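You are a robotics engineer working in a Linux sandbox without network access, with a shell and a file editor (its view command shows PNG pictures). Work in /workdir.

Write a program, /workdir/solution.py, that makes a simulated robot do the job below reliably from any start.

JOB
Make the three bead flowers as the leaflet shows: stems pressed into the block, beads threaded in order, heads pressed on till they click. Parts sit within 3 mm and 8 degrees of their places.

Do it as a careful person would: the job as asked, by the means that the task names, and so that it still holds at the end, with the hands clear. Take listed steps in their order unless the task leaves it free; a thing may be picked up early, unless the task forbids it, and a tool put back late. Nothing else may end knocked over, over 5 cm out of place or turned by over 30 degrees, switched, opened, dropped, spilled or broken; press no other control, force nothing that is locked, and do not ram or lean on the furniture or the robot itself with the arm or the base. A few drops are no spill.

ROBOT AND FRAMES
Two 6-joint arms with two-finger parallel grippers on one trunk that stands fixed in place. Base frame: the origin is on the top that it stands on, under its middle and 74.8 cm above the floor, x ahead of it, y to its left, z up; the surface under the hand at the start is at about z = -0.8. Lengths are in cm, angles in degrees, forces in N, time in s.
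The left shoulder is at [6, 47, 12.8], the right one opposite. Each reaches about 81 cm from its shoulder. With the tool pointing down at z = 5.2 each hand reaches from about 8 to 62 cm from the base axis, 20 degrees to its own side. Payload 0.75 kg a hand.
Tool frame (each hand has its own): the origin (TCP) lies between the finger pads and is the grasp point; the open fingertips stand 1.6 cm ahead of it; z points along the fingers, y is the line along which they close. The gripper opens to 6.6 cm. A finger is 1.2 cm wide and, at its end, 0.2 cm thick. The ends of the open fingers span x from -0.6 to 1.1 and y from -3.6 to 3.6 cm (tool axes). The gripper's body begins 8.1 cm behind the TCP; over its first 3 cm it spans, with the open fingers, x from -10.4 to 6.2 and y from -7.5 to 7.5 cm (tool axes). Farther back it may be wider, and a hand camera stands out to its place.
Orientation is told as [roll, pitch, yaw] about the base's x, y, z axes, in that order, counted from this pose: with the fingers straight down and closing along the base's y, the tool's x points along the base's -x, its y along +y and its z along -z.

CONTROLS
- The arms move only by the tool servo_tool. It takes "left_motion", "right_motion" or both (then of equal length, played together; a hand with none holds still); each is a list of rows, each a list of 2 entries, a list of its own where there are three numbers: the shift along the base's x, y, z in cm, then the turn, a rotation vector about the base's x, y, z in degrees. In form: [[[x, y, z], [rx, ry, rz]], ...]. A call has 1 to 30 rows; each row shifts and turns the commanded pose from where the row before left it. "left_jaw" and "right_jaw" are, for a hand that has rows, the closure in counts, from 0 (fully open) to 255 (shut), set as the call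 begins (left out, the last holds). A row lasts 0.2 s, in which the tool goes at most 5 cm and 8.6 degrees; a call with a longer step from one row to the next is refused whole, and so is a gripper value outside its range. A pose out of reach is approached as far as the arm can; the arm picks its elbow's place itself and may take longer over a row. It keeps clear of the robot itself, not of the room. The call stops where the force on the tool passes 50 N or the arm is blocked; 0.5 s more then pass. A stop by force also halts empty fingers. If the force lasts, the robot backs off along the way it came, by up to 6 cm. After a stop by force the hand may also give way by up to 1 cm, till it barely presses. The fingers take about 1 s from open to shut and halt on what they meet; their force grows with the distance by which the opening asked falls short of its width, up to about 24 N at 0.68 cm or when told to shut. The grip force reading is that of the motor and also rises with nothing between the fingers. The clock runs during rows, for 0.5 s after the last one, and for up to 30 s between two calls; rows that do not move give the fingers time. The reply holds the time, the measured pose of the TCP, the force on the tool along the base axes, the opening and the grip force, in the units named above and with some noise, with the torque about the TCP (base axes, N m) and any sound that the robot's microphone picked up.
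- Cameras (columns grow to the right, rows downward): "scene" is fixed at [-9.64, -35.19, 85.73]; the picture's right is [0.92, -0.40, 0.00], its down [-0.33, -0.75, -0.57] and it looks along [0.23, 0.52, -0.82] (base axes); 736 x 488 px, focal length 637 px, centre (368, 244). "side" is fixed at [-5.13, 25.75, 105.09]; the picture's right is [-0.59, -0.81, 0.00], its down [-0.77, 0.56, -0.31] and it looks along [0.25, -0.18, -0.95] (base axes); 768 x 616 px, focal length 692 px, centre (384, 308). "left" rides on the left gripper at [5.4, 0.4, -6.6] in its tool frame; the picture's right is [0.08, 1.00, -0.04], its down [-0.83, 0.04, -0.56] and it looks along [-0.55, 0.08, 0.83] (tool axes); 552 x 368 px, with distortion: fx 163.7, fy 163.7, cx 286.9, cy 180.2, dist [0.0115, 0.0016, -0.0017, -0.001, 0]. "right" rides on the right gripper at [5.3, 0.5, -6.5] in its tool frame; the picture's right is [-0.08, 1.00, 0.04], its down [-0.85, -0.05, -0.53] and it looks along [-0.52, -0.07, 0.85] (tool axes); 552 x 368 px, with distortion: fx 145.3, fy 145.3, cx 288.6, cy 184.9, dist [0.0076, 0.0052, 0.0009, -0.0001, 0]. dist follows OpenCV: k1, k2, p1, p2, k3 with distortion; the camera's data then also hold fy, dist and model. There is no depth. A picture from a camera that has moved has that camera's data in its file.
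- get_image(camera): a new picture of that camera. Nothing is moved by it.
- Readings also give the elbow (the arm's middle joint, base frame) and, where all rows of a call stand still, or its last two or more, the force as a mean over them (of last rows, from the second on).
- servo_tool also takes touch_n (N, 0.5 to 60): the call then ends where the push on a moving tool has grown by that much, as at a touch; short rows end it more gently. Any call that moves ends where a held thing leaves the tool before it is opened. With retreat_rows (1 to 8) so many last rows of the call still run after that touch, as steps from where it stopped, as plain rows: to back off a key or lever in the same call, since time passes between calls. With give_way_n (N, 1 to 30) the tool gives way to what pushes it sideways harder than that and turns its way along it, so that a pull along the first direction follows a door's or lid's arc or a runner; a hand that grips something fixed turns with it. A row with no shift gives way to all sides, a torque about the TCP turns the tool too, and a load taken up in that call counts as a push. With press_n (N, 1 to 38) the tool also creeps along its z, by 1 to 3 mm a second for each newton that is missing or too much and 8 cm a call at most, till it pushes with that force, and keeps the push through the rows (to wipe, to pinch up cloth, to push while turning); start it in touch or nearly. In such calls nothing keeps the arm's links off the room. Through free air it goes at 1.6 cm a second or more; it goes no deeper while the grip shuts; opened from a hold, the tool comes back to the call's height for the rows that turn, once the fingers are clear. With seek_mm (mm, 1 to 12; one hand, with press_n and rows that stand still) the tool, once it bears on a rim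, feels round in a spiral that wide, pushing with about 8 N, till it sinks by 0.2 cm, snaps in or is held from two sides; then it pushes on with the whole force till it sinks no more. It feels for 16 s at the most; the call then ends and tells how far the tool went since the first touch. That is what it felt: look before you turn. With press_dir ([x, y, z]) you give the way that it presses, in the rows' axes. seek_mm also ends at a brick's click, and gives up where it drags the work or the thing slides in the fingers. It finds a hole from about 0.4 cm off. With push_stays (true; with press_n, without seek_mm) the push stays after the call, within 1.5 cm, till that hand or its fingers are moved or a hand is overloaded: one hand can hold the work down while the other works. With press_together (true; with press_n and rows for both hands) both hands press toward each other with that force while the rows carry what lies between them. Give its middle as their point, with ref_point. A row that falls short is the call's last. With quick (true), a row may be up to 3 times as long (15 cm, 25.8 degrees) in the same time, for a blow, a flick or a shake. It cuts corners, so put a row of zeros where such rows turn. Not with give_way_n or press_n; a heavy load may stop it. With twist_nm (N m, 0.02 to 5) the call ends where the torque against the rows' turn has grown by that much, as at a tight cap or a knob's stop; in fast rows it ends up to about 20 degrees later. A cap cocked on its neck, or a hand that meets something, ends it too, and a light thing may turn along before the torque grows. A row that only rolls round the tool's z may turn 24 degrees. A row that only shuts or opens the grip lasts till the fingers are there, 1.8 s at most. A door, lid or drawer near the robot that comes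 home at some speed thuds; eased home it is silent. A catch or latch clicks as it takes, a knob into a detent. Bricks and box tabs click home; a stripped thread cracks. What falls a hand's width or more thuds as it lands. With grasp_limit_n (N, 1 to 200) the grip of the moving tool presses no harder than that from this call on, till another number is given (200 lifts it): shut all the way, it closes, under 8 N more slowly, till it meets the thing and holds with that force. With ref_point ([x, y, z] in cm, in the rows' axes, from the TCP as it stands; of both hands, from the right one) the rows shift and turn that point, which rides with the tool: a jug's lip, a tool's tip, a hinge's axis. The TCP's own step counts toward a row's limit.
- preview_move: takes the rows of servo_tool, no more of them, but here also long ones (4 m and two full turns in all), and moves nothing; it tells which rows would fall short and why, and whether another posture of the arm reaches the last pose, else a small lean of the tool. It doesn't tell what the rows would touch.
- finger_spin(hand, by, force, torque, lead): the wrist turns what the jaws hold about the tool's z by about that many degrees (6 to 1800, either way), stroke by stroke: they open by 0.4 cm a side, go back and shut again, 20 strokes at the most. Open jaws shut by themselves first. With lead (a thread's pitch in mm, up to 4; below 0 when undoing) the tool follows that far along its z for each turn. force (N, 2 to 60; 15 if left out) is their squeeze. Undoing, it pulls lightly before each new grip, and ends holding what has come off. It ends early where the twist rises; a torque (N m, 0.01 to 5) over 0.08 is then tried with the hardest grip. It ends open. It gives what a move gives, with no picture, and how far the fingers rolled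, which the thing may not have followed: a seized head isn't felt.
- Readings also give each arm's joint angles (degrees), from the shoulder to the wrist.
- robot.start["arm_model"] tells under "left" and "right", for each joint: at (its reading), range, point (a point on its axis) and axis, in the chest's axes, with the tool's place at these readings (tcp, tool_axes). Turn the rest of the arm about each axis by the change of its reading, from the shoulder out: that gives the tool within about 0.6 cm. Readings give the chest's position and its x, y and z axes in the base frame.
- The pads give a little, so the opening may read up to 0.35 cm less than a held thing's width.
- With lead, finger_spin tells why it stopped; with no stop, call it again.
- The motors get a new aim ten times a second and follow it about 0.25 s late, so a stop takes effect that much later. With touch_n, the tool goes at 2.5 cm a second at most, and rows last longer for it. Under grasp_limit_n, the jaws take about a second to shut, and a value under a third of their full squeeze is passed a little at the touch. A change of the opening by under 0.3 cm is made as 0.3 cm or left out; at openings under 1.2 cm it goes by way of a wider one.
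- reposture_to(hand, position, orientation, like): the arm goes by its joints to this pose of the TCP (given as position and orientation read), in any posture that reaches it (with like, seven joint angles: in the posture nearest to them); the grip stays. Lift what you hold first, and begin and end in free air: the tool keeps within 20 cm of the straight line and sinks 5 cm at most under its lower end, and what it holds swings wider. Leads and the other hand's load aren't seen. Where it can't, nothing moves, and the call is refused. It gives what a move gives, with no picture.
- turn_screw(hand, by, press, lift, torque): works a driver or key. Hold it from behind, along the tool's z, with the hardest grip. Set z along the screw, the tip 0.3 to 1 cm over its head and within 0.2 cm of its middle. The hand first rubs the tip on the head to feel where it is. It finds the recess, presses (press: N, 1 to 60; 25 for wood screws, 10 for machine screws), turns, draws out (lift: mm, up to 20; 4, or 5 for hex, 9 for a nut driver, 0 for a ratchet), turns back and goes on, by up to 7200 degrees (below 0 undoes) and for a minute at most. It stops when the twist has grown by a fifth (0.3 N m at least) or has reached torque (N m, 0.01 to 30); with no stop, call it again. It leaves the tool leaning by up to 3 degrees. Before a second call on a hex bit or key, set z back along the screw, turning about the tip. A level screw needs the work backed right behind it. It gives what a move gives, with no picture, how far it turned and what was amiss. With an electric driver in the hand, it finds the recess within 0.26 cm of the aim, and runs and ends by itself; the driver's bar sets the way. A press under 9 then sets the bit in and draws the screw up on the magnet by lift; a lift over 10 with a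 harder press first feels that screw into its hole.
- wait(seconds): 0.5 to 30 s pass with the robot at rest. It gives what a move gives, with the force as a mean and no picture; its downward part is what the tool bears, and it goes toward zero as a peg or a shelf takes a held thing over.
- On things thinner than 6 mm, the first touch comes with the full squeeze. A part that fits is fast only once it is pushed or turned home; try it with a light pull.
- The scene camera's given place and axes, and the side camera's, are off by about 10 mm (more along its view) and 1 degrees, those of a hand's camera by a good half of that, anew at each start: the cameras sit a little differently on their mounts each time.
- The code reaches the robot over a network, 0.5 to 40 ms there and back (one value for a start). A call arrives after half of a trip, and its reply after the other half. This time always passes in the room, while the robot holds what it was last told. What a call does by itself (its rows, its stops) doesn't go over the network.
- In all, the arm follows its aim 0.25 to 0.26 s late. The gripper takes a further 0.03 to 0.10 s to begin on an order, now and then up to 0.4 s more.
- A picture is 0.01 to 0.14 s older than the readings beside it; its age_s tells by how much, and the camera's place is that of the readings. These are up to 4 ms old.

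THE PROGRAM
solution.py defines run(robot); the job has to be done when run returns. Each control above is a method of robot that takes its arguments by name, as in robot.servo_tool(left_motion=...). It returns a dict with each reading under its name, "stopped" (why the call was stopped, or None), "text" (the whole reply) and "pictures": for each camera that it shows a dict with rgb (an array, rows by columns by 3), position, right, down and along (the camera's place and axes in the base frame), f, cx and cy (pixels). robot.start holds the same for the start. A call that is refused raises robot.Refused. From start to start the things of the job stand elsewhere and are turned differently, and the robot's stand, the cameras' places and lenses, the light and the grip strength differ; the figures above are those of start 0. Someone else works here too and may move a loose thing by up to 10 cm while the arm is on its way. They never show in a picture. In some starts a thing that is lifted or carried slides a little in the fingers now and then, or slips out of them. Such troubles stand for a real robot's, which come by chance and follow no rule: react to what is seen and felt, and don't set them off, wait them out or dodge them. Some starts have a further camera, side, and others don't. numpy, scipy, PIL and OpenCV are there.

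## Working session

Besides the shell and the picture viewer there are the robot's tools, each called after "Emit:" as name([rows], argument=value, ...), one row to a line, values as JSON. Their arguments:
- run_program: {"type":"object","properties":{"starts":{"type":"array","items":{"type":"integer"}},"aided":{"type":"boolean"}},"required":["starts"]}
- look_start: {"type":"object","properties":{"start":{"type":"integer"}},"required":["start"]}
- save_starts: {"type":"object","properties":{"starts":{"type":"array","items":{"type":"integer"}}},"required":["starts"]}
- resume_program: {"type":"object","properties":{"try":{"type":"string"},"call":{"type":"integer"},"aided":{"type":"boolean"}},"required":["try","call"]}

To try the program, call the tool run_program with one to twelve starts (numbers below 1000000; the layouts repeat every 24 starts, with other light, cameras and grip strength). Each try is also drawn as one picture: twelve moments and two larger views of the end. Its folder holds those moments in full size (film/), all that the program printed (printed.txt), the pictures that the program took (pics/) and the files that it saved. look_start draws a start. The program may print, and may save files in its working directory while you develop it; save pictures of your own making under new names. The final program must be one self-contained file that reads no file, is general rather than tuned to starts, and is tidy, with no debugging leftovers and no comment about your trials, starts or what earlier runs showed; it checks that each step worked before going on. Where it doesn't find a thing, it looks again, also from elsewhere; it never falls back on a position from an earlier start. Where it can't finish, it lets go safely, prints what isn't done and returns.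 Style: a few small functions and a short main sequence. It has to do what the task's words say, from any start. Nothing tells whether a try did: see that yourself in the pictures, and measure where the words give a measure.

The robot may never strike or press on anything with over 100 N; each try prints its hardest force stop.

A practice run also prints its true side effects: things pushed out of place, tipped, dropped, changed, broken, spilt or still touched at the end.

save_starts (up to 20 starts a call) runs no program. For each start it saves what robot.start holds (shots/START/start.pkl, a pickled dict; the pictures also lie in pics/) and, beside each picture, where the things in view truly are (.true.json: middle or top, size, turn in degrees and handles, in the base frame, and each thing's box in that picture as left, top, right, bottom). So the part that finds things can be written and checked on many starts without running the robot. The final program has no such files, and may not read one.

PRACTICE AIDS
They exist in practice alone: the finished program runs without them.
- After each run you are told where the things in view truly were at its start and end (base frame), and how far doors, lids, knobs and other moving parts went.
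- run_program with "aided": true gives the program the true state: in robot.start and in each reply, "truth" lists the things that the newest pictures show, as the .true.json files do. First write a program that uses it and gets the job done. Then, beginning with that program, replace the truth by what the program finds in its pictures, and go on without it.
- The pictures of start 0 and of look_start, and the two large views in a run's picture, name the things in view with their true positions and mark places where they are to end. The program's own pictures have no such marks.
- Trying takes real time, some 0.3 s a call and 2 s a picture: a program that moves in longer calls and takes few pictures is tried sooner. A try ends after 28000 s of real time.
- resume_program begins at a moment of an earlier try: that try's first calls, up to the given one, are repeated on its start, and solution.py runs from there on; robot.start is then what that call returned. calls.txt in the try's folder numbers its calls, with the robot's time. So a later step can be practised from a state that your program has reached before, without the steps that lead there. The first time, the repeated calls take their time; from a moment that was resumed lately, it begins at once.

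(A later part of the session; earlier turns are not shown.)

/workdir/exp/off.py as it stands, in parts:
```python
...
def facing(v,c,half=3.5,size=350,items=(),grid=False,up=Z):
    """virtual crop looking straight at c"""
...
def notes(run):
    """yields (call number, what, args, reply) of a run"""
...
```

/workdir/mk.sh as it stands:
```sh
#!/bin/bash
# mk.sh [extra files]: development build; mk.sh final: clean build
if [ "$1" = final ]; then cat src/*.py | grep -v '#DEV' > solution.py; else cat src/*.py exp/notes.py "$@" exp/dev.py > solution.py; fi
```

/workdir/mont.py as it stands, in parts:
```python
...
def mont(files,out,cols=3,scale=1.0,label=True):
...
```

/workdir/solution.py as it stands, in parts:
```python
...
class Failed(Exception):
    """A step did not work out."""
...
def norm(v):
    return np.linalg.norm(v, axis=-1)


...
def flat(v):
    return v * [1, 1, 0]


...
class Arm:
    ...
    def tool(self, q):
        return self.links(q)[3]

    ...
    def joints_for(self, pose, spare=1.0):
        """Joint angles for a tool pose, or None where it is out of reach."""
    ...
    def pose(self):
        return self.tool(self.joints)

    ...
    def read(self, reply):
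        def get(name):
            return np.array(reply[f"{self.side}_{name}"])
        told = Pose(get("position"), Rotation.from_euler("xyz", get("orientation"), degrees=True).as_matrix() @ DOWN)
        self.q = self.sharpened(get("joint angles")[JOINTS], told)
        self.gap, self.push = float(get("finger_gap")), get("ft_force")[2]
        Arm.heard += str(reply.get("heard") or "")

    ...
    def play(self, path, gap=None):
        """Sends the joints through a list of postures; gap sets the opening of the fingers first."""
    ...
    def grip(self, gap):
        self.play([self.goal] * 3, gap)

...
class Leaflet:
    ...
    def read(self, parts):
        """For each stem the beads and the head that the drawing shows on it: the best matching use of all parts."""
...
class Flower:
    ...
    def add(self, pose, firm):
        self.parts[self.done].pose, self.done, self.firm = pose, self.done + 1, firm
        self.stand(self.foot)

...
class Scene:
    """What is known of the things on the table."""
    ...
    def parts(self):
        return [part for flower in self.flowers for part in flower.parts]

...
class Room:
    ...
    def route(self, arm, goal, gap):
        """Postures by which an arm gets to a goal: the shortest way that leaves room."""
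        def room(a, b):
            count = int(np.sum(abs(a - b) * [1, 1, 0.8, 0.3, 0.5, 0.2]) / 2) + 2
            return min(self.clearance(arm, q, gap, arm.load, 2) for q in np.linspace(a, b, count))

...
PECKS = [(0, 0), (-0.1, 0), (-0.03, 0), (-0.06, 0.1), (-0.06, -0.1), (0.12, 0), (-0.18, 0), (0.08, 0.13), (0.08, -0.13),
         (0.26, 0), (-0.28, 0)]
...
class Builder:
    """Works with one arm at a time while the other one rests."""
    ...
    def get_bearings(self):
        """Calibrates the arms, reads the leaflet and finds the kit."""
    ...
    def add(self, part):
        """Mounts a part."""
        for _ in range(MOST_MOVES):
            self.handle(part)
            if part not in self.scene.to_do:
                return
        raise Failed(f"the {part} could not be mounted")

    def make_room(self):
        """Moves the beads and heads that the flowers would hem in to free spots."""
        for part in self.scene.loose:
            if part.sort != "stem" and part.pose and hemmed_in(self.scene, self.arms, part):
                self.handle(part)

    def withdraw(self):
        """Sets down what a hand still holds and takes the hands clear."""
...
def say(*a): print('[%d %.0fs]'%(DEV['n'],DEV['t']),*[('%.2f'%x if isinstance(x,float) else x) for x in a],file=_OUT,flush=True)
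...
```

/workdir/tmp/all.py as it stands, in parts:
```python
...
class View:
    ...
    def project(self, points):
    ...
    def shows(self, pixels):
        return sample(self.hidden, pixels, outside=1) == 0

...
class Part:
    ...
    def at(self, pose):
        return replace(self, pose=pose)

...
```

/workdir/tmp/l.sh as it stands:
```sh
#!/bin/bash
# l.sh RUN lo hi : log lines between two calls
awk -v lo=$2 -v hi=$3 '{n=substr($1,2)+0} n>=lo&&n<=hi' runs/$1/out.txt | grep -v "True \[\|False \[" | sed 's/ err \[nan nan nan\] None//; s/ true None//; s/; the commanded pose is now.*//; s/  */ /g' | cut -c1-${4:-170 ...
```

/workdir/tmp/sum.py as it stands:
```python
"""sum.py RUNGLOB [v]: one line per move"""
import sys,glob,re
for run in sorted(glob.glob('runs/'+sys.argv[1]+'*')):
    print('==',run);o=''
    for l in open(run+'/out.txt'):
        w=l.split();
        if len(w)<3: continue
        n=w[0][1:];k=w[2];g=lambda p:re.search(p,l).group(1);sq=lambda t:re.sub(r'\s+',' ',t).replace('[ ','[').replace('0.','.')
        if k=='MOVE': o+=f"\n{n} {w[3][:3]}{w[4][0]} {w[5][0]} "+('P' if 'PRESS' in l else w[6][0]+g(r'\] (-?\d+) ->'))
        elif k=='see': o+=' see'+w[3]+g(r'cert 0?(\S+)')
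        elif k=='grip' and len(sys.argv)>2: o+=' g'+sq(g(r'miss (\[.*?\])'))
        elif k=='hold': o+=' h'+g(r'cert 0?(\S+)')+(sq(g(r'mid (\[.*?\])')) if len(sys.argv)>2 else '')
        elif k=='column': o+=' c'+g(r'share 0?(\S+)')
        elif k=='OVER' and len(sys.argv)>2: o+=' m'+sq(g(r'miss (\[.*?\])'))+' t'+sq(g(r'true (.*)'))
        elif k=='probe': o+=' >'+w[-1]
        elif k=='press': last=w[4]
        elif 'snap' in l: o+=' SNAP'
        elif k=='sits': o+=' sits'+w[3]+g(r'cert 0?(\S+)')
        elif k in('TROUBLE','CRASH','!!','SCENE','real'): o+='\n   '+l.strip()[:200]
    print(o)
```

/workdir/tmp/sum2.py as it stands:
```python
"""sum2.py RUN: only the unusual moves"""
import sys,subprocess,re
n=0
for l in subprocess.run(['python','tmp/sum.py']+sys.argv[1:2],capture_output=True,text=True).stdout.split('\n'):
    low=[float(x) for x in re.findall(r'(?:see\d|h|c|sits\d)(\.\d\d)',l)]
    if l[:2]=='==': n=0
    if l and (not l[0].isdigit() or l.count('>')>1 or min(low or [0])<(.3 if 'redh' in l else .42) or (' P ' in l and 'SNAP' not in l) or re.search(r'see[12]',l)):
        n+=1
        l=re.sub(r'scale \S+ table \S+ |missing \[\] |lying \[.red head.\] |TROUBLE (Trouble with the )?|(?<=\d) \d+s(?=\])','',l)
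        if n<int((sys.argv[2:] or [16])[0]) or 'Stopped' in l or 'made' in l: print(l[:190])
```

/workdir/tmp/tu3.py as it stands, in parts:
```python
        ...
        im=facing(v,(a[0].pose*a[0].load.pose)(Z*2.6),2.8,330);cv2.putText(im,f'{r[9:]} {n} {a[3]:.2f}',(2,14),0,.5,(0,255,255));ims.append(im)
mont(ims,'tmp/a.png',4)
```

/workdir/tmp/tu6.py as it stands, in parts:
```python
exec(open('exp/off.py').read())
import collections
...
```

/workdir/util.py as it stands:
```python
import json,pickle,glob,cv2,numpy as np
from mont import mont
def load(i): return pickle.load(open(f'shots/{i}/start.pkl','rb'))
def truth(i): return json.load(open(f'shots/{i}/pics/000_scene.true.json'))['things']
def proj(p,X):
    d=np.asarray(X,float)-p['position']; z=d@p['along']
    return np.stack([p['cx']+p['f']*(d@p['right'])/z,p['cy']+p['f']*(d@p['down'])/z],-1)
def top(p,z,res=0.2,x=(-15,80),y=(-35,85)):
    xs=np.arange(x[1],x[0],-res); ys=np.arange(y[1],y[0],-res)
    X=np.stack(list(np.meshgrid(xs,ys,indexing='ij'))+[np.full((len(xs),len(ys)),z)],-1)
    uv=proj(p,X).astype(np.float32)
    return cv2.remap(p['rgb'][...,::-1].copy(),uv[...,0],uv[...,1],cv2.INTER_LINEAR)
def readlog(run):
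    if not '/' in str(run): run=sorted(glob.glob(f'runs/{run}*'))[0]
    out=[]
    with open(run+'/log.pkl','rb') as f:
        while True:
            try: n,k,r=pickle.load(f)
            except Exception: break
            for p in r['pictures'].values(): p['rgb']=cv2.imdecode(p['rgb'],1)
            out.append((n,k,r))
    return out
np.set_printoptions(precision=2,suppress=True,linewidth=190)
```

```bash
cd /workdir && cat > exp/e_short.py <<'E'


# experiment: stems and heads only; one stem is let go in transit, and each head is first offered off its place
_travel=travel;VICTIMS=[];_rng=None
def travel(arm,room,pose,gap):
    if arm.load and _B.part in VICTIMS:
        VICTIMS.remove(_B.part);goal=arm.joints_for(pose);way=[arm.goal]+list(room.route(arm,goal,gap))
        k=int(np.argmax([norm(flat(arm.tool(a).p-arm.tool(b).p)) for a,b in zip(way,way[1:])]));a,b=way[k:k+2];t=_rng.uniform(.2,.7)
        arm.play(way[1:k+1]+[a+t*(b-a)]);say('DROP',arm.load,arm.pose.p);arm.play([a+(t+.15)*(b-a)]*2,arm.gap+.8);arm.grip(0)
        raise Failed('slipped')
    _travel(arm,room,pose,gap)
_engage=engage
def engage(arm,room,flower,hover):
    if arm.load.sort!='head': return _engage(arm,room,flower,hover)
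    t=_rng.choice([0,180,0,180,90,45,135])*np.pi/180;PECKS.insert(0,(round(.38*np.cos(t),2),round(.38*np.sin(t),2)))
    try: return _engage(arm,room,flower,hover)
    finally: PECKS.pop(0)
def run(robot):
    global _B,_rng
    _B=B=Builder(robot);B.get_bearings();S=B.scene;_rng=np.random.default_rng(int(abs(S.block.p[0])*1000))
    beads=[p.solid for p in S.parts if p.sort=='bead' and p.pose]
    for f in S.flowers: f.parts=[f.parts[0],f.parts[-1]]
    solids=Scene.solids;Scene.solids=lambda s,but=None:solids(s,but)+beads
    B.make_room()
    VICTIMS.append([p for p in S.parts if p.sort=='stem'][_rng.integers(3)])
    for part in S.to_do: B.add(part)
    say('DONE');B.withdraw()
E
./mk.sh exp/e_short.py && python3 -c "import ast;ast.parse(open('solution.py').read())"
```

```text
(no output)
```

Emit:
run_program(starts=[143,136,150,151,152,153,154,155])

```text
start 143: the program ran to its end; ended at 573 s after 451 calls; force stops 0; side effects: fl short is still touched; picture: runs/036_start143/film.png
truly, at the start (base frame, cm): flower block middle [38.4, 15.2, 1.4], turned -99.0 degrees; round bead middle [28.8, 13.5, 0.8], turned -58.0 degrees; disc bead middle [35.7, 31.7, 0.4], turned 141.0 degrees; round bead middle [19.0, 6.9, 0.8], turned -92.0 degrees; cube bead middle [14.9, 9.5, 0.8], turned -4.0 degrees; round bead middle [29.0, 7.8, 0.8], turned -141.0 degrees; barrel bead middle [56.6, 44.3, 1.1], turned -4.0 degrees; disc bead middle [59.6, 32.3, 0.4], turned 155.0 degrees; round bead middle [25.6, 45.4, 0.8], turned -11.0 degrees; barrel bead middle [30.4, 21.0, 1.1], turned -87.0 degrees; round bead middle [23.5, 36.2, 0.8], turned 114.0 degrees; cube bead middle [28.7, -7.1, 0.8], turned 146.0 degrees; round bead middle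 [46.6, -15.0, 0.8], turned -51.0 degrees; short stem middle [45.6, 49.6, 4.9], turned 153.0 degrees; forget-me-not head middle [42.5, -6.1, 1.2], turned 127.0 degrees; long stem middle [50.7, 46.9, 7.1], turned -117.0 degrees
truly, at the end (base frame, cm): flower block middle [38.4, 15.2, 1.4], turned -99.0 degrees; round bead middle [28.8, 13.5, 0.8], turned -58.0 degrees; disc bead middle [35.7, 31.7, 0.4], turned 141.0 degrees; round bead middle [19.0, 6.9, 0.8], turned -92.0 degrees; cube bead middle [14.9, 9.5, 0.8], turned -4.0 degrees; round bead middle [29.0, 7.8, 0.8], turned -141.0 degrees; barrel bead middle [56.6, 44.3, 1.1], turned -4.0 degrees; disc bead middle [59.6, 32.3, 0.4], turned 155.0 degrees; round bead middle [25.6, 45.4, 0.8], turned -11.0 degrees; barrel bead middle [30.4, 21.0, 1.1], turned -87.0 degrees; round bead middle [23.5, 36.2, 0.8], turned 114.0 degrees; cube bead middle [28.7, -7.1, 0.8], turned 146.0 degrees; round bead middle [46.6, -15.0, 0.8], turned -51.0 degrees; short stem middle [39.9, 22.0, 10.8], turned -146.0 degrees; forget-me-not head middle [42.5, -6.1, 1.2], turned 127.0 degrees; long stem middle [50.6, 46.8, 7.1], turned -117.0 degrees

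start 136: the program ran to its end; ended at 1049 s after 920 calls; force stops 0; side effects: fl medium is still touched; picture: runs/036_start136/film.png
truly, at the start (base frame, cm): flower block middle [32.7, 27.2, 0.8], turned -93.0 degrees; round bead middle [29.2, 4.9, 0.2], turned 74.0 degrees; disc bead middle [41.8, 23.1, -0.2], turned -103.0 degrees; round bead middle [12.4, 23.9, 0.2], turned 12.0 degrees; cube bead middle [20.2, -0.1, 0.2], turned 63.0 degrees; round bead middle [39.7, 8.8, 0.2], turned -139.0 degrees; barrel bead middle [23.3, 11.5, 0.5], turned 86.0 degrees; disc bead middle [36.9, 47.2, -0.2], turned 46.0 degrees; round bead middle [44.4, 18.7, 0.2], turned 71.0 degrees; barrel bead middle [23.9, 17.6, 0.5], turned 109.0 degrees; round bead middle [42.2, 37.1, 0.2], turned -90.0 degrees; cube bead middle [30.6, -3.6, 0.2], turned 99.0 degrees; round bead middle [22.3, 22.3, 0.2], turned 151.0 degrees; short stem middle [22.1, 59.8, 4.6], turned 115.0 degrees; forget-me-not head middle [24.2, 51.1, 0.7], turned 11.0 degrees; long stem middle [34.4, 56.8, 7.1], turned -103.0 degrees
truly, at the end (base frame, cm): flower block middle [32.7, 27.2, 0.8], turned -93.0 degrees; round bead middle [29.2, 4.9, 0.2], turned 74.0 degrees; disc bead middle [41.8, 23.1, -0.2], turned -103.0 degrees; round bead middle [12.4, 23.9, 0.2], turned 12.0 degrees; cube bead middle [20.2, -0.1, 0.2], turned 63.0 degrees; round bead middle [39.7, 8.8, 0.2], turned -139.0 degrees; barrel bead middle [23.3, 11.5, 0.5], turned 86.0 degrees; disc bead middle [36.9, 47.2, -0.2], turned 46.0 degrees; round bead middle [44.4, 18.7, 0.2], turned 71.0 degrees; barrel bead middle [23.9, 17.6, 0.5], turned 109.0 degrees; round bead middle [42.2, 37.1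, 0.2], turned -90.0 degrees; cube bead middle [30.6, -3.6, 0.2], turned 99.0 degrees; round bead middle [22.3, 22.3, 0.2], turned 151.0 degrees; short stem middle [33.1, 34.7, 5.1], turned 49.0 degrees; forget-me-not head middle [24.2, 51.1, 0.7], turned 11.0 degrees; long stem middle [34.4, 56.8, 7.1], turned -103.0 degrees

start 150: the program ran to its end; ended at 857 s after 758 calls; force stops 0; side effects: none; picture: runs/036_start150/film.png
truly, at the start (base frame, cm): flower block middle [29.5, 16.5, 1.3], turned 162.0 degrees; round bead middle [56.2, 38.2, 0.7], turned -53.0 degrees; disc bead middle [11.9, 1.0, 0.3], turned 31.0 degrees; round bead middle [27.0, 42.1, 0.7], turned -93.0 degrees; cube bead middle [31.3, -15.0, 0.7], turned 156.0 degrees; round bead middle [35.9, -6.4, 0.7], turned 144.0 degrees; barrel bead middle [11.1, 35.0, 1.0], turned 50.0 degrees; disc bead middle [19.8, 32.8, 0.3], turned -178.0 degrees; round bead middle [19.0, -7.5, 0.7], turned -146.0 degrees; barrel bead middle [26.1, 1.8, 1.0], turned -36.0 degrees; round bead middle [10.5, -4.1, 0.7], turned -2.0 degrees; cube bead middle [42.7, -12.7, 0.7], turned 79.0 degrees; round bead middle [34.2, -10.9, 0.7], turned -171.0 degrees; short stem middle [31.4, 54.6, 5.0], turned 105.0 degrees; forget-me-not head middle [43.7, 27.2, 1.2], turned -10.0 degrees; long stem middle [37.2, 52.6, 7.5], turned -108.0 degrees
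truly, at the end (base frame, cm): flower block middle [29.4, 16.5, 1.3], turned 162.0 degrees; round bead middle [56.2, 38.2, 0.7], turned -53.0 degrees; disc bead middle [11.9, 1.0, 0.3], turned 31.0 degrees; round bead middle [27.0, 42.1, 0.7], turned -93.0 degrees; cube bead middle [31.3, -15.0, 0.7], turned 156.0 degrees; round bead middle [35.9, -6.4, 0.7], turned 144.0 degrees; barrel bead middle [11.1, 35.0, 1.0], turned 50.0 degrees; disc bead middle [19.8, 32.8, 0.3], turned -178.0 degrees; round bead middle [19.0, -7.5, 0.7], turned -146.0 degrees; barrel bead middle [26.1, 1.8, 1.0], turned -36.0 degrees; round bead middle [10.5, -4.1, 0.7], turned -2.0 degrees; cube bead middle [42.7, -12.7, 0.7], turned 79.0 degrees; round bead middle [34.2, -10.9, 0.7], turned -171.0 degrees; short stem middle [36.5, 14.3, 5.5], turned -165.0 degrees; forget-me-not head middle [36.4, 14.3, 10.5], turned -37.0 degrees; long stem middle [29.4, 16.5, 7.9], turned -106.0 degrees

start 151: the program ran to its end; ended at 982 s after 808 calls; force stops 0; side effects: none; picture: runs/036_start151/film.png
truly, at the start (base frame, cm): flower block middle [33.6, 4.7, 0.9], turned -12.0 degrees; round bead middle [40.9, -4.4, 0.4], turned 43.0 degrees; disc bead middle [17.1, 21.4, 0.0], turned 73.0 degrees; round bead middle [35.1, -11.8, 0.4], turned 132.0 degrees; cube bead middle [39.1, 20.7, 0.4], turned -10.0 degrees; round bead middle [21.7, 28.2, 0.4], turned 18.0 degrees; barrel bead middle [29.3, -17.0, 0.7], turned 20.0 degrees; disc bead middle [50.7, 46.1, 0.0], turned 52.0 degrees; round bead middle [30.2, -7.9, 0.4], turned 141.0 degrees; barrel bead middle [18.6, 8.2, 0.7], turned 37.0 degrees; round bead middle [27.1, -4.8, 0.4], turned -129.0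 degrees; cube bead middle [38.4, -19.6, 0.4], turned -128.0 degrees; round bead middle [26.0, 17.7, 0.4], turned 8.0 degrees; short stem middle [43.3, 34.6, 4.3], turned 89.0 degrees; forget-me-not head middle [53.3, -22.3, 0.8], turned -50.0 degrees; long stem middle [54.5, 34.9, 6.5], turned -88.0 degrees
truly, at the end (base frame, cm): flower block middle [33.7, 4.7, 0.9], turned -13.0 degrees; round bead middle [40.9, -4.4, 0.4], turned 43.0 degrees; disc bead middle [17.1, 21.4, 0.0], turned 73.0 degrees; round bead middle [35.1, -11.8, 0.4], turned 132.0 degrees; cube bead middle [39.1, 20.7, 0.4], turned -10.0 degrees; round bead middle [21.7, 28.2, 0.4], turned 18.0 degrees; barrel bead middle [29.3, -17.0, 0.7], turned 20.0 degrees; disc bead middle [50.7, 46.1, 0.0], turned 52.0 degrees; round bead middle [30.2, -7.9, 0.4], turned 141.0 degrees; barrel bead middle [18.6, 8.2, 0.7], turned 37.0 degrees; round bead middle [27.1, -4.8, 0.4], turned -129.0 degrees; cube bead middle [38.4, -19.6, 0.4], turned -128.0 degrees; round bead middle [26.0, 17.7, 0.4], turned 8.0 degrees; short stem middle [27.3, 6.2, 4.7], turned -80.0 degrees; forget-me-not head middle [27.3, 6.2, 9.2], turned 91.0 degrees; long stem middle [33.7, 4.7, 6.8], turned -130.0 degrees

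start 152: the program ran to its end; ended at 970 s after 824 calls; force stops 0; side effects: none; picture: runs/036_start152/film.png
truly, at the start (base frame, cm): flower block middle [27.0, 20.6, 1.4], turned 166.0 degrees; round bead middle [21.5, 11.3, 0.8], turned 34.0 degrees; disc bead middle [34.4, -11.7, 0.3], turned 23.0 degrees; round bead middle [48.7, 38.2, 0.8], turned 70.0 degrees; cube bead middle [50.1, 27.4, 0.8], turned 70.0 degrees; round bead middle [26.1, 6.4, 0.8], turned -100.0 degrees; barrel bead middle [26.9, 11.4, 1.1], turned 0.0 degrees; disc bead middle [37.6, 33.2, 0.3], turned -108.0 degrees; round bead middle [26.7, 29.1, 0.8], turned -39.0 degrees; barrel bead middle [43.7, 11.0, 1.1], turned -122.0 degrees; round bead middle [34.1, -7.1, 0.8], turned 117.0 degrees; cube bead middle [15.2, 8.9, 0.8], turned -6.0 degrees; round bead middle [32.5, -3.2, 0.8], turned -111.0 degrees; short stem middle [49.1, 46.6, 5.2], turned -58.0 degrees; forget-me-not head middle [44.1, 1.7, 1.3], turned -154.0 degrees; long stem middle [55.2, 44.8, 7.7], turned -106.0 degrees
truly, at the end (base frame, cm): flower block middle [27.2, 20.3, 1.4], turned 166.0 degrees; round bead middle [21.5, 11.3, 0.8], turned 34.0 degrees; disc bead middle [34.4, -11.7, 0.3], turned 23.0 degrees; round bead middle [48.7, 38.2, 0.8], turned 70.0 degrees; cube bead middle [50.1, 27.4, 0.8], turned 70.0 degrees; round bead middle [26.1, 6.4, 0.8], turned -100.0 degrees; barrel bead middle [26.9, 11.4, 1.1], turned 0.0 degrees; disc bead middle [37.6, 33.2, 0.3], turned -108.0 degrees; round bead middle [26.7, 28.9, 0.8], turned -39.0 degrees; barrel bead middle [43.7, 11.0, 1.1], turned -122.0 degrees; round bead middle [34.1, -7.1, 0.8], turned 117.0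 degrees; cube bead middle [15.2, 8.9, 0.8], turned -6.0 degrees; round bead middle [32.5, -3.2, 0.8], turned -111.0 degrees; short stem middle [34.6, 18.5, 5.7], turned -118.0 degrees; forget-me-not head middle [34.6, 18.5, 10.8], turned -54.0 degrees; long stem middle [27.2, 20.3, 8.1], turned -166.0 degrees

start 153: the program ran to its end; ended at 984 s after 811 calls; force stops 0; side effects: the hand isn't clear of fl foot; picture: runs/036_start153/film.png
truly, at the start (base frame, cm): flower block middle [18.7, 21.6, 1.0], turned -106.0 degrees; round bead middle [34.7, 20.9, 0.4], turned 147.0 degrees; disc bead middle [31.1, 11.9, -0.1], turned 31.0 degrees; round bead middle [48.4, 53.9, 0.4], turned -104.0 degrees; cube bead middle [8.2, 10.7, 0.3], turned -99.0 degrees; round bead middle [31.3, 6.3, 0.4], turned 1.0 degrees; barrel bead middle [43.9, 37.5, 0.6], turned 174.0 degrees; disc bead middle [25.9, 40.5, -0.1], turned -17.0 degrees; round bead middle [42.6, 17.2, 0.4], turned -24.0 degrees; barrel bead middle [49.6, 12.5, 0.6], turned -150.0 degrees; round bead middle [54.3, 52.0, 0.4], turned -59.0 degrees; cube bead middle [36.5, 1.2, 0.3], turned 167.0 degrees; round bead middle [29.7, -5.7, 0.4], turned 85.0 degrees; short stem middle [21.7, 55.5, 4.8], turned 94.0 degrees; forget-me-not head middle [28.3, 47.6, 0.8], turned -152.0 degrees; long stem middle [33.8, 60.7, 7.3], turned -66.0 degrees
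truly, at the end (base frame, cm): flower block middle [18.7, 21.6, 1.0], turned -106.0 degrees; round bead middle [34.7, 20.9, 0.4], turned 147.0 degrees; disc bead middle [31.1, 11.9, -0.1], turned 31.0 degrees; round bead middle [48.4, 53.9, 0.4], turned -104.0 degrees; cube bead middle [8.2, 10.7, 0.3], turned -99.0 degrees; round bead middle [31.3, 6.3, 0.4], turned 1.0 degrees; barrel bead middle [43.9, 37.5, 0.6], turned 174.0 degrees; disc bead middle [25.9, 40.5, -0.1], turned -17.0 degrees; round bead middle [42.6, 17.2, 0.4], turned -24.0 degrees; barrel bead middle [49.6, 12.5, 0.6], turned -150.0 degrees; round bead middle [54.3, 52.0, 0.4], turned -59.0 degrees; cube bead middle [36.5, 1.2, 0.3], turned 167.0 degrees; round bead middle [29.7, -5.7, 0.4], turned 85.0 degrees; short stem middle [20.8, 28.8, 5.2], turned 50.0 degrees; forget-me-not head middle [28.2, 47.6, 0.8], turned -152.0 degrees; long stem middle [20.3, 24.9, 3.0], turned 142.0 degrees

start 154: the program ran to its end; ended at 2525 s after 2327 calls; force stops 0; side effects: none; picture: runs/036_start154/film.png
truly, at the start (base frame, cm): flower block middle [32.9, 19.2, 1.1], turned -106.0 degrees; round bead middle [44.8, 15.5, 0.5], turned -51.0 degrees; disc bead middle [25.1, -12.9, 0.1], turned 160.0 degrees; round bead middle [18.4, 33.0, 0.5], turned 78.0 degrees; cube bead middle [41.9, -12.0, 0.5], turned 25.0 degrees; round bead middle [14.0, 8.8, 0.5], turned 103.0 degrees; barrel bead middle [8.8, -7.5, 0.8], turned 163.0 degrees; disc bead middle [44.2, 31.0, 0.1], turned 87.0 degrees; round bead middle [44.6, 8.4, 0.5], turned -163.0 degrees; barrel bead middle [36.7, -0.6, 0.8], turned -104.0 degrees; round bead middle [19.0, 22.7, 0.5], turned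 -178.0 degrees; cube bead middle [36.9, 54.0, 0.5], turned -177.0 degrees; round bead middle [26.8, 0.2, 0.5], turned 89.0 degrees; short stem middle [36.0, 45.7, 4.5], turned 4.0 degrees; forget-me-not head middle [33.1, 35.1, 0.9], turned -102.0 degrees; long stem middle [41.4, 44.1, 6.7], turned -105.0 degrees
truly, at the end (base frame, cm): flower block middle [33.7, 18.8, 1.1], turned -105.0 degrees; round bead middle [44.8, 15.5, 0.5], turned -51.0 degrees; disc bead middle [25.1, -12.9, 0.1], turned 160.0 degrees; round bead middle [18.4, 33.0, 0.5], turned 78.0 degrees; cube bead middle [41.9, -12.0, 0.5], turned 25.0 degrees; round bead middle [14.0, 8.8, 0.5], turned 103.0 degrees; barrel bead middle [8.8, -7.5, 0.8], turned 163.0 degrees; disc bead middle [44.2, 31.0, 0.1], turned 87.0 degrees; round bead middle [45.3, 8.4, 0.5], turned -159.0 degrees; barrel bead middle [36.7, -0.6, 0.8], turned -104.0 degrees; round bead middle [19.0, 22.7, 0.5], turned -178.0 degrees; cube bead middle [36.9, 54.0, 0.5], turned -177.0 degrees; round bead middle [26.8, 0.2, 0.5], turned 89.0 degrees; short stem middle [35.5, 25.4, 4.9], turned 10.0 degrees; forget-me-not head middle [35.5, 25.4, 9.5], turned -112.0 degrees; long stem middle [33.7, 18.8, 7.1], turned -105.0 degrees

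start 155: the program ran to its end; ended at 466 s after 379 calls; force stops 0; side effects: fl medium is still touched; picture: runs/036_start155/film.png
truly, at the start (base frame, cm): flower block middle [29.1, 20.8, 1.1], turned -83.0 degrees; round bead middle [32.0, 3.1, 0.5], turned -142.0 degrees; disc bead middle [24.9, -11.6, 0.0], turned -150.0 degrees; round bead middle [25.8, 37.7, 0.5], turned -47.0 degrees; cube bead middle [53.3, -0.5, 0.5], turned 36.0 degrees; round bead middle [14.9, 13.5, 0.5], turned -40.0 degrees; barrel bead middle [15.8, -12.5, 0.8], turned 4.0 degrees; disc bead middle [32.5, 57.6, 0.0], turned -5.0 degrees; round bead middle [14.6, 23.6, 0.5], turned 22.0 degrees; barrel bead middle [38.5, 39.1, 0.8], turned -107.0 degrees; round bead middle [40.7, 28.0, 0.5], turned -132.0 degrees; cube bead middle [37.0, 19.2, 0.5], turned -30.0 degrees; round bead middle [26.2, -0.3, 0.5], turned 158.0 degrees; short stem middle [36.2, 48.0, 4.7], turned 31.0 degrees; forget-me-not head middle [20.8, 3.0, 0.9], turned 141.0 degrees; long stem middle [47.6, 53.0, 7.1], turned -66.0 degrees
truly, at the end (base frame, cm): flower block middle [29.1, 20.8, 1.1], turned -83.0 degrees; round bead middle [32.0, 3.1, 0.5], turned -142.0 degrees; disc bead middle [24.9, -11.6, 0.0], turned -150.0 degrees; round bead middle [25.8, 37.7, 0.5], turned -47.0 degrees; cube bead middle [53.3, -0.5, 0.5], turned 36.0 degrees; round bead middle [14.9, 13.5, 0.5], turned -40.0 degrees; barrel bead middle [15.8, -12.5, 0.8], turned 4.0 degrees; disc bead middle [32.5, 57.6, 0.0], turned -5.0 degrees; round bead middle [14.6, 23.6, 0.5], turned 22.0 degrees; barrel bead middle [38.5, 39.1, 0.8], turned -107.0 degrees; round bead middle [40.7,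 28.0, 0.5], turned -132.0 degrees; cube bead middle [37.0, 19.2, 0.5], turned -30.0 degrees; round bead middle [26.2, -0.3, 0.5], turned 158.0 degrees; short stem middle [28.3, 28.0, 5.1], turned -8.0 degrees; forget-me-not head middle [20.8, 3.0, 0.9], turned 141.0 degrees; long stem middle [46.9, 52.9, 7.1], turned -67.0 degrees
```

```bash
cd /workdir; for s in 143 136 150 151 152 153 154 155; do python3 tmp/sum2.py 036_start$s 22 | cut -c1-230; done
```

```text
== runs/036_start143
   [52] SCENE [0, 0, 0]
   [70] yellow stem: slipped
   [122] SCENE lying ['yellow stem', 'red head'] [0, 0, 0]
152 yels l m40 see6.86 h.91 c.00
   [185] yellow stem: the block is no longer where it was
   [232] SCENE missing ['yellow stem'] [0, 0, 0]
   [268] yellow stem: the block is no longer where it was
   [317] SCENE missing ['yellow stem'] [0, 0, 0]
317 yels l m0 h.91 c.00
   [331] yellow stem: the block is no longer where it was
   [376] SCENE missing ['yellow stem'] [0, 0, 0]
376 yels l m0 h.93 c.00
   [390] yellow stem: the block is no longer where it was
   [437] SCENE missing ['yellow stem'] [0, 0, 0]
   [451] yellow stem: the block is no longer where it was
   [451] CRASH the yellow stem could not be handled
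   [451] real time 622.39 cpu 55.16
== runs/036_start136
   [52] SCENE [0, 0, 0]
   [128] orange stem: slipped
   [176] SCENE lying ['red head', 'orange stem'] [1, 0, 0]
176 oras l m40
   [183]    !! ["left hand out of reach, approached as far as the arm can: row 4 (row 4: the arm would meet the robot's body; short by 1.6 cm and 0.0 degrees)"]
   [183] orange stem: the robot is in its own way
   [233] SCENE lying ['red head', 'orange stem'] [1, 0, 0]
264 oras l m40 see6.86 h.89 c.24
   [298] orange stem: the block is no longer where it was
   [341] SCENE missing ['orange stem'] [1, 0, 0]
351 oras l m20 see6.37
   [370] orange stem: the fingers have no good hold of the orange stem
   [420] SCENE lying ['red head', 'orange stem'] [1, 0, 0]
   [446]    !! ['stopped: stopped in row 3 (left hand): the held thing left the tool; the commanded pose is now the measured one', 'stopped in row 3 (left hand): the held thing left the tool
   [446] orange stem: stopped in row 3 (left hand): the held thing left the tool; the commanded pose is now the measured one
   [496] SCENE lying ['red head', 'orange stem'] [1, 0, 0]
496 oras l m45 see6.93 h.89 c.40
   [531] orange stem: the block is no longer where it was
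   [574] SCENE missing ['orange stem'] [1, 0, 0]
574 oras l m0 h.87 c.76 >-0.16/6 h.91 c.76 >-0.09/5 h.75 c.78 >0.10/7 h.91 c.78 >0.10/6 h.91 c.77 >0.14/5 h.89 c.78 >0.14/7 h.89 c.77 >0.20/8 h.91 c.78 >0.16/8 h.89 c.75 >0.15/8 h.91 c.79 >0
== runs/036_start150
   [52] SCENE [0, 0, 0]
   [70] yellow stem: slipped
   [122] SCENE lying ['yellow stem', 'red head'] [0, 0, 0]
278 gres l m0 see3.87 h.95 c.83 >-0.17/10 h.95 c.82 >-0.14/8 h.92 c.83 >-1.80/0
369 bluh l m0 see3.92 h.92 c.84 >-0.07/5 h.92 c.85 >-1.00/-0
421 bluh l P sits3.92
   [445] blue head: the blue head did not click
   [497] SCENE [2, 1, 1]
497 bluh l P sits3.90
   [524] blue head: the blue head did not click
   [576] SCENE [2, 1, 1]
576 bluh l P sits3.92
   [602] blue head: the blue head did not click
   [654] SCENE [2, 1, 1]
654 bluh l P sits3.95
   [681] blue head: the blue head did not click
   [731] SCENE [2, 1, 1]
731 bluh l P sits3.94
   [758] blue head: the blue head did not click
   [758] CRASH the blue head could not be handled
== runs/036_start151
   [52] SCENE [0, 0, 0]
   [70] yellow stem: slipped
   [120] SCENE lying ['yellow stem', 'red head'] [0, 0, 0]
150 yels r m40 see6.86 h.60 c.30
   [185] yellow stem: the block is no longer where it was
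   [235] SCENE missing ['yellow stem'] [0, 0, 0]
   [248] yellow stem: the block is no longer where it was
   [294] SCENE missing ['yellow stem'] [0, 0, 0]
455 bluh r m-30 see2.40
   [467] blue head: the fingers have no good hold of the blue head
   [520] SCENE [1, 1, 1]
520 bluh r m20 see3.86 h.91 c.88 >-0.02/5 h.90 c.91 >-0.59/-0
577 bluh l P sits3.95 c.29
   [585] blue head: the block is no longer where it was
   [635] SCENE [2, 1, 1]
655 whih l m-20 see3.92 h.87 c.84 >0.03/5 h.89 c.80 >-0.88/0
752 redh l m20 see3.66 h.76 c.90 >-0.10/6 h.73 c.88 >-0.88/0 SNAP
   [808] real time 1008.18 cpu 101.50
== runs/036_start152
   [52] SCENE [0, 0, 0]
   [123] orange stem: slipped
   [171] SCENE lying ['red head', 'orange stem'] [1, 0, 0]
325 bluh l m10 see3.00
   [332] blue head: the blue head is no longer where it was
   [382] SCENE [1, 1, 1]
382 bluh l m0 see3.89 h.90 c.93 >-0.12/5 h.89 c.96 >-0.85/0 SNAP
436 whih l m0 see3.90 h.93 c.92 >-0.02/12 h.93 c.94 >-1.03/1
489 whih l P sits3.92
   [515] white head: the white head did not click
   [567] SCENE [2, 1, 2]
567 whih l P sits3.93
   [594] white head: the white head did not click
   [644] SCENE [2, 1, 2]
644 whih l P sits3.91
   [669] white head: the white head did not click
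   [719] SCENE [2, 1, 2]
719 whih l P sits3.92
   [746] white head: the white head did not click
   [798] SCENE [2, 1, 2]
== runs/036_start153
   [52] SCENE [0, 0, 0]
52 yels l m0 see3.75 h.94 c.78 >-0.15/8 h.94 c.78 >-1.90/-1
   [199]    !! ['heard: thud']
   [200] green stem: slipped
   [250] SCENE lying ['green stem', 'red head'] [1, 0, 1]
   [267]    !! ["left hand out of reach, approached as far as the arm can: row 1 (row 1: the arm would meet the robot's body; short by 0.3 cm and 0.0 degrees)"]
   [267] green stem: the robot is in its own way
   [319] SCENE lying ['green stem', 'red head'] [1, 0, 1]
   [334]    !! ["left hand out of reach, approached as far as the arm can: row 2 (row 2: the arm would meet the robot's body; short by 1.2 cm and 1.0 degrees)"]
   [334] green stem: the robot is in its own way
   [386] SCENE lying ['green stem', 'red head'] [1, 0, 1]
   [401]    !! ["left hand out of reach, approached as far as the arm can: row 2 (row 2: the arm would meet the robot's body; short by 1.3 cm and 0.0 degrees)"]
   [401] green stem: the robot is in its own way
   [453] SCENE lying ['green stem', 'red head'] [1, 0, 1]
480 gres l m40 see6.40 h.87 c.74
   [513] green stem: the block is no longer where it was
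   [556] SCENE missing ['green stem'] [1, 0, 1]
556 gres l m0 h.91 c.89 >1.09/8 h.85 c.88 >0.92/12 h.72 c.87 >0.84/10 h.71 c.83 >0.69/6 h.69 c.81
   [658]    !! ['stopped: stopped in row 1 (left hand): the held thing left the tool; the commanded pose is now the measured one', 'stopped in row 1 (left hand): the held thing left the tool
   [658] green stem: stopped in row 1 (left hand): the held thing left the tool; the commanded pose is now the measured one
== runs/036_start154
   [52] SCENE [0, 0, 0]
   [184]    !! ['heard: thud']
   [185] green stem: slipped
   [237] SCENE lying ['green stem', 'red head'] [1, 0, 1]
   [257] green stem: the fingers have no good hold of the green stem
   [309] SCENE lying ['green stem', 'red head'] [1, 0, 1]
   [329] green stem: the fingers have no good hold of the green stem
   [381] SCENE lying ['green stem', 'red head'] [1, 0, 1]
392 gres l m40 see4.86 h.89 c.24
   [424] green stem: the block is no longer where it was
   [463] SCENE missing ['green stem'] [1, 0, 1]
   [477] green stem: the block is no longer where it was
   [522] SCENE missing ['green stem'] [1, 0, 1]
   [536] green stem: the block is no longer where it was
   [579] SCENE missing ['green stem'] [1, 0, 1]
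   [608] green stem: the fingers have no good hold of the green stem
   [661] SCENE lying ['green stem', 'red head'] [1, 0, 1]
661 gres r m40 see6.77 h.70 c.87 >-0.16/5 h.75 c.84 >-0.16/5 h.68 c.63 >-0.14/5 h.73 c.86 >-0.17/5 h.79 c.84 >-0.04/6 h.76 c.61 >-0.08/5 h.76 c.66 >-0.02/4
   [862]    !! ['heard: thud']
863 gres l P c.95 sits3.25
== runs/036_start155
   [52] SCENE [0, 0, 0]
   [126] orange stem: slipped
   [178] SCENE lying ['red head', 'orange stem'] [1, 0, 0]
178 oras l m40 see6.94 h.93 c.00
   [212] orange stem: the block is no longer where it was
   [251] SCENE missing ['orange stem'] [1, 0, 0]
251 oras l m0 h.95 c.00
   [265] orange stem: the block is no longer where it was
   [308] SCENE missing ['orange stem'] [1, 0, 0]
308 oras l m0 h.95 c.00
   [322] orange stem: the block is no longer where it was
   [365] SCENE missing ['orange stem'] [1, 0, 0]
365 oras l m0 h.95 c.00
   [379] orange stem: the block is no longer where it was
   [379] CRASH the orange stem could not be handled
   [379] real time 537.71 cpu 48.45
```

```bash
cd /workdir && sh tmp/l.sh 036_start150 405 525 | cut -c1-170; echo; sh tmp/l.sh 036_start152 470 516 | cut -c1-170;  echo; sh tmp/l.sh 036_start151 560 808 | cut -c1-170
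```

```text
[406 448s] hold 3 mid [-0.01 -0. 0.02] turn [ 0.1 -0.1 0.1] cert 0.92
[406 448s] column [-0.02 -0.02 -0.01] lean [ 0.1 -0.2] share 0.85 [0.9 0.9 0.7]
[412 452s] OVER (0, 0) col [ 0.02 -0.03] miss [0.03 0.13 0.22]
[416 456s] probe -0.14/0 -0.38/1 -0.72/-1 -1.00/-0
[417 457s] press 6.00 6.90 [-0.04 0.08 -0.06]
[418 458s] press 10.00 15.80 [ 0.07 0.01 -0.04]
[419 459s] in [-0. 0.07 -0.05] push -1.90 gap 4.50
[421 462s] MOVE blue head left shift 0.75 PRESS -> [36.31 14.07 14.05] 0
[428 467s] sits 3 moved [-0.08 0.03 0.03] lean 0.18 cert 0.92
[436 475s] press 6.00 8.10 [-0.12 0.11 0.08]
[437 476s] press 10.00 15.50 [-0.01 -0.02 0.06]
[438 477s] press 14.00 18.90 [-0. -0.02 0.06]
[439 478s] press 18.00 21.90 [0.03 0.01 0.05]
[440 479s] press 22.00 24.20 [0.02 0.01 0.05]
[441 480s] press 26.00 26.40 [0.01 0.02 0.04]
[442 480s] press 30.00 30.80 [0.01 0.02 0.04]
[443 482s] press 34.00 40.10 [0.03 0. 0.04]
[445 484s] TROUBLE Trouble with the blue head: the blue head did not click
[497 548s] block 0.80
[497 548s] SCENE scale 1.06 table -0.38 missing [] lying ['red head'] [2, 1, 1]
[497 548s] MOVE blue head left shift 0.80 PRESS -> [36.16 13.99 13.99] 0
[505 559s] sits 3 moved [-0.08 0.02 0.11] lean 0.14 cert 0.90
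[513 568s] press 6.00 11.80 [0.04 0.02 0.05]
[514 569s] press 10.00 13.20 [-0.01 0.07 0.04]
[515 570s] press 14.00 17.00 [-0.04 0.09 0.04]
[516 570s] press 18.00 19.60 [0.01 0.01 0.05]
[517 571s] press 22.00 24.00 [-0. 0.03 0.04]
[518 572s] press 26.00 30.70 [0.03 0.01 0.04]
[519 573s] press 30.00 31.40 [-0.05 -0.01 0.02]
[520 574s] press 34.00 39.10 [-0.02 -0.04 0.02]
[521 575s] press 38.00 39.10 [-0.03 -0.01 0.01]
[522 576s] press 42.00 41.20 [ 0.01 0.1 -0. ]
[524 578s] TROUBLE Trouble with the blue head: the blue head did not click

[474 561s] hold 3 mid [ 0. 0. -0.] turn [ 0.2 -0.3 0.2] cert 0.93
[474 561s] column [0.07 0.04 0.04] lean [-0.1 0.4] share 0.94 [1. 0.9 0.9]
[480 566s] OVER (0, 0) col [-0. 0.01] miss [-0.01 0.18 0.24]
[484 570s] probe -0.13/2 -0.41/1 -0.74/1 -1.03/1
[485 571s] press 6.00 7.40 [ 0.05 0.15 -0.04]
[486 572s] press 10.00 16.40 [ 0.07 0.05 -0.03]
[487 573s] in [-0.01 -0.05 -0.03] push -2.30 gap 4.59
[489 576s] MOVE white head left shift 0.75 PRESS -> [19.28 22.04 17.82] 0
[496 581s] sits 3 moved [-0.03 -0.01 -0.06] lean 0.41 cert 0.92
[504 589s] press 6.00 7.60 [-0.02 0.05 0.15]
[505 590s] press 10.00 15.10 [-0.07 0.05 0.15]
[506 591s] press 14.00 17.10 [-0.09 0.06 0.16]
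[507 592s] press 18.00 19.70 [-0.05 0.06 0.15]
[508 593s] press 22.00 26.20 [-0.01 0.03 0.16]
[509 594s] press 26.00 25.30 [-0.02 0.04 0.15]
[510 594s] press 30.00 27.80 [-0.02 0.03 0.14]
[511 596s] press 34.00 37.20 [ 0.01 -0.01 0.14]
[512 596s] press 38.00 37.00 [-0.04 0.05 0.12]
[513 597s] press 42.00 41.80 [-0.01 0.02 0.12]
[515 599s] TROUBLE Trouble with the white head: the white head did not click

[561 712s] hold 3 mid [-0.01 -0.01 0.03] turn [ 0.3 -0. 0.2] cert 0.90
[561 712s] column [ 0.08 -0.05 0.05] lean [0.4 0.7] share 0.91 [1. 0.9 0.8]
[567 716s] OVER (0, 0) col [-0.05 -0.06] miss [-0.1 0.01 0.24]
[571 720s] probe 0.00/1 -0.30/2 -0.49/-0 -0.59/-0
[572 721s] press 6.00 4.10 [-0.22 -0.35 0.05]
[573 722s] press 10.00 11.30 [-0.12 -0.15 -0.01]
[574 723s] press 14.00 15.10 [-0.1 -0.1 -0.04]
[575 724s] in [0.07 0.28 0.16] push -0.50 gap 4.08
[577 726s] MOVE blue head left shift 0.76 PRESS -> [27.38 5.19 12.34] 0
[585 738s] sits 3 moved [-0.54 0.75 0.46] lean 0.89 cert 0.95
[585 738s] column [-0.46 0.73 0.21] lean [-0.2 0. ] share 0.29 [0.4 0. 0.2]
[585 738s] TROUBLE Trouble with the blue head: the block is no longer where it was
[635 801s] block 0.80
[635 801s] SCENE scale 0.95 table -0.51 missing [] lying ['red head'] [2, 1, 1]
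[635 801s] MOVE blue head left shift 0.81 PRESS -> [26.66 5.95 12.52] 0
[643 811s] sits 3 moved [-0.08 0.01 0.27] lean 0.10 cert 0.95
[651 820s] press 6.00 10.10 [-0.03 0.08 -0.07]
[652 820s] press 10.00 15.30 [-0.02 0.04 -0.08]
[653 821s] !! ['heard: snap']
[653 821s] press 14.00 19.70 [-0.04 0.05 -0.17]
[655 823s] MOVE white head left mount 4.50 [23.48 45.6 1.93] -20 -> [39.62 3.81 13.51] -20
[662 830s] see 3 moved [ 0.14 -0.06 0.02] lean 0.05 cert 0.92
[662 830s] other 0.03 -124.61 0.92
[668 841s] grip miss [ 0.03 -0.02 -0.06] gap 4.13 4.20 push 5.80
[676 850s] hold 3 mid [-0.04 -0.1 0.04] turn [-0.1 0.5 -0.3] cert 0.87
[676 850s] column [0.04 0.05 0. ] lean [-0.1 0.4] share 0.84 [0.9 1. 0.7]
[682 854s] OVER (np.float64(0.38), np.float64(0.0)) col [-0.03 -0.02] miss [0.05 0.07 0.26]
[684 856s] probe 0.16/-0 0.03/5
[692 862s] hold 3 mid [-0.02 -0. 0.03] turn [0.7 0.2 0.5] cert 0.89
[692 862s] column [0.04 0.03 0. ] lean [-0.1 0.2] share 0.80 [0.9 0.9 0.7]
[698 867s] OVER (0, 0) col [-0.02 -0.01] miss [0.07 0.08 0.32]
[702 870s] probe -0.02/2 -0.35/-0 -0.60/-1 -0.88/0
[703 871s] press 6.00 6.00 [-0.05 0.07 0.13]
[704 872s] press 10.00 14.80 [0.03 0.02 0.08]
[705 873s] in [ 0.13 -0.02 0.15] push -0.70 gap 4.13
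[707 876s] MOVE white head left shift 2.96 PRESS -> [39.65 3.29 15.71] 10
[714 885s] sits 3 moved [-0.04 -0.15 0.25] lean 0.20 cert 0.89
[722 893s] press 6.00 5.80 [-0.16 0.1 -0.01]
[723 894s] press 10.00 7.00 [-0.17 0.11 -0.02]
[724 895s] press 14.00 16.40 [-0.05 -0.03 0. ]
[725 896s] press 18.00 20.00 [-0.07 -0.01 -0.02]
[726 897s] !! ['heard: snap']
[726 897s] press 22.00 21.10 [-0.08 0.09 -0.12]
[728 898s] MOVE red head left shift 13.26 [30.16 26.24 1.68] -30 -> [30.94 27. 3.11] 49
[736 906s] see 3 moved [-0.07 -0.07 -0.03] lean 80.12 cert 0.85
[742 913s] grip miss [0.04 0.1 0.03] gap 3.09 3.12 push 3.20
[745 918s] hold 1 mid [-0.05 -0.04 0.04] turn [ 0.2 1.6 -0.2] cert 0.67
[750 923s] put [-0.03 -0.04 0.09] push 5.20 gap 3.09
[752 926s] MOVE red head left mount 3.39 [30.47 26.97 3.23] 20 -> [33.16 4.75 15.92] 20
[759 935s] see 3 moved [-0.19 -0.18 -0.23] lean 0.32 cert 0.66
[759 935s] other 0.18 55.83 0.66
[765 942s] grip miss [-0.05 -0.02 0.02] gap 3.04 3.12 push 2.90
[773 950s] hold 3 mid [-0.24 -0.09 -0.05] turn [ 1.4 5. -0.5] cert 0.76
[773 950s] column [-0.04 -0.05 0.06] lean [0. 0.1] share 0.90 [1. 1. 0.9]
[779 954s] OVER (np.float64(-0.38), np.float64(0.0)) col [-0. -0.02] miss [ 0.09 -0.01 0.52]
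[782 957s] probe 0.08/0 -0.11/3 -0.10/6
[790 963s] hold 3 mid [-0.02 0. 0.03] turn [ 0. 0.3 -0. ] cert 0.73
[790 963s] column [ 0.03 -0.01 -0.04] lean [0.1 0.2] share 0.88 [1. 1. 0.8]
[796 968s] OVER (0, 0) col [ 0.04 -0.03] miss [ 0.02 -0.02 0.53]
[800 971s] probe 0.09/0 -0.19/0 -0.55/1 -0.88/0
[801 972s] press 6.00 6.90 [-0.14 0.11 0.12]
[802 973s] press 10.00 10.70 [-0.17 0.1 0.04]
[803 974s] !! ['heard: snap']
[803 974s] press 14.00 17.10 [-0.16 0.05 -0.04]
[804 975s] in [ 0.03 -0.11 0.1 ] push -2.80 gap 3.04
[806 978s] DONE
[808 982s] real time 1008.18 cpu 101.50
```

```bash
cd /workdir && export OMP_NUM_THREADS=1 OPENBLAS_NUM_THREADS=1; sh tmp/l.sh 036_start150 122 225 | grep -v "press " | cut -c1-170; cat > tmp/st1.py <<'E'
exec(open('exp/off.py').read())
ims=[]
for r in sorted(glob.glob('runs/036*')):
    seen=0
    for n,w,get,L in notes(r):
        if w=='see' and seen<1:
            a=get()
            if a[0].sort=='stem' and not a[0].upright and a[3]>.7:
                seen+=1;p=a[0].at(a[2]);V=a[1]
                for end in(0,p.height):
                    c=p.pose(Z*end);ok=[v for v in V if v.shows(v.project(c)[None])[0]]
                    for v in sorted(ok,key=lambda v:norm(v.pose.p-c))[:2]:
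                        im=facing(v,c,1.3,180,up=p.pose.axis);cv2.putText(im,f'{r[-3:]} {n} {"top" if end else "foot"} {norm(v.pose.p-c):.0f}',(2,14),0,.45,(0,0,255));ims.append(im)
mont(ims,'tmp/a.png',8)
E
python3 tmp/st1.py
```

```text
[122 163s] block 0.96
[122 163s] yellow stem [-7.6 25. 0.08] 0.72 0.46 0.30
[122 163s] yellow stem [-7.46 12.39 -0.22] 1.50 0.40 0.16
[122 163s] yellow stem [50.58 27.62 -0.39] 0.03 0.31 0.11
[122 163s] yellow stem [49.05 38.66 -0.1 ] 88.10 0.97 0.73
[122 163s] SCENE scale 1.06 table -0.38 missing [] lying ['yellow stem', 'red head'] [0, 0, 0]
[122 163s] MOVE yellow stem left shift 14.68 [42.44 41.48 1. ] 0 -> [37.88 34.22 1. ] 0
[136 191s] see 6 moved [ 0.04 -0.01 -0.03] lean 89.64 cert 0.87
[142 197s] grip miss [ 0.02 -0.86 0.46] gap 0.50 0.59 push 12.10
[145 201s] hold 1 mid [-0.07 -0.06 -0.07] turn [ 0. -0.9 -1.3] cert 0.88
[150 206s] put [ 0.03 -0.02 0.01] push 3.70 gap 0.50
[152 209s] MOVE yellow stem left mount 12.62 [38.18 34.87 1.11] 40 -> [35.7 13.39 8.58] -48
[165 222s] see 6 moved [-0.09 0.03 -0.05] lean 89.81 cert 0.86
[171 229s] grip miss [ 0.3 -0.25 0.41] gap 0.50 0.59 push 10.30
[186 245s] hold 6 mid [ 0.1 -0.05 0.03] turn [-1.1 -0.2 -1.2] cert 0.94
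[186 245s] column [0.02 0. 0.07] lean [ 0. -0.1] share 0.91 [1. 1.] err
[192 250s] OVER (0, 0) col [ 0. -0.] miss [ 0.03 -0.01 0.37]
[199 256s] probe -0.03/-1 -0.33/-1 -0.57/-2 -0.92/-2 -1.26/-1 -1.60/-0 -1.84/-2
[200 256s] in [0.03 0.01 0.19] push 3.90 gap 0.50
[202 259s] MOVE yellow stem left shift 0.75 PRESS -> [36.42 14.02 12.32] 0
[209 266s] column [-0.05 0.05 -0.01] lean [-0. 0.] share 0.82 [0.9 0.8]
[209 266s] sits 3 moved [-0.06 -0.03 0.12] lean 0.30 cert 0.77
[220 277s] !! ['heard: snap']
[222 279s] MOVE orange stem left mount 2.31 [24.76 55.96 12.12] -10 -> [22.28 18.3 12.59] -11
```

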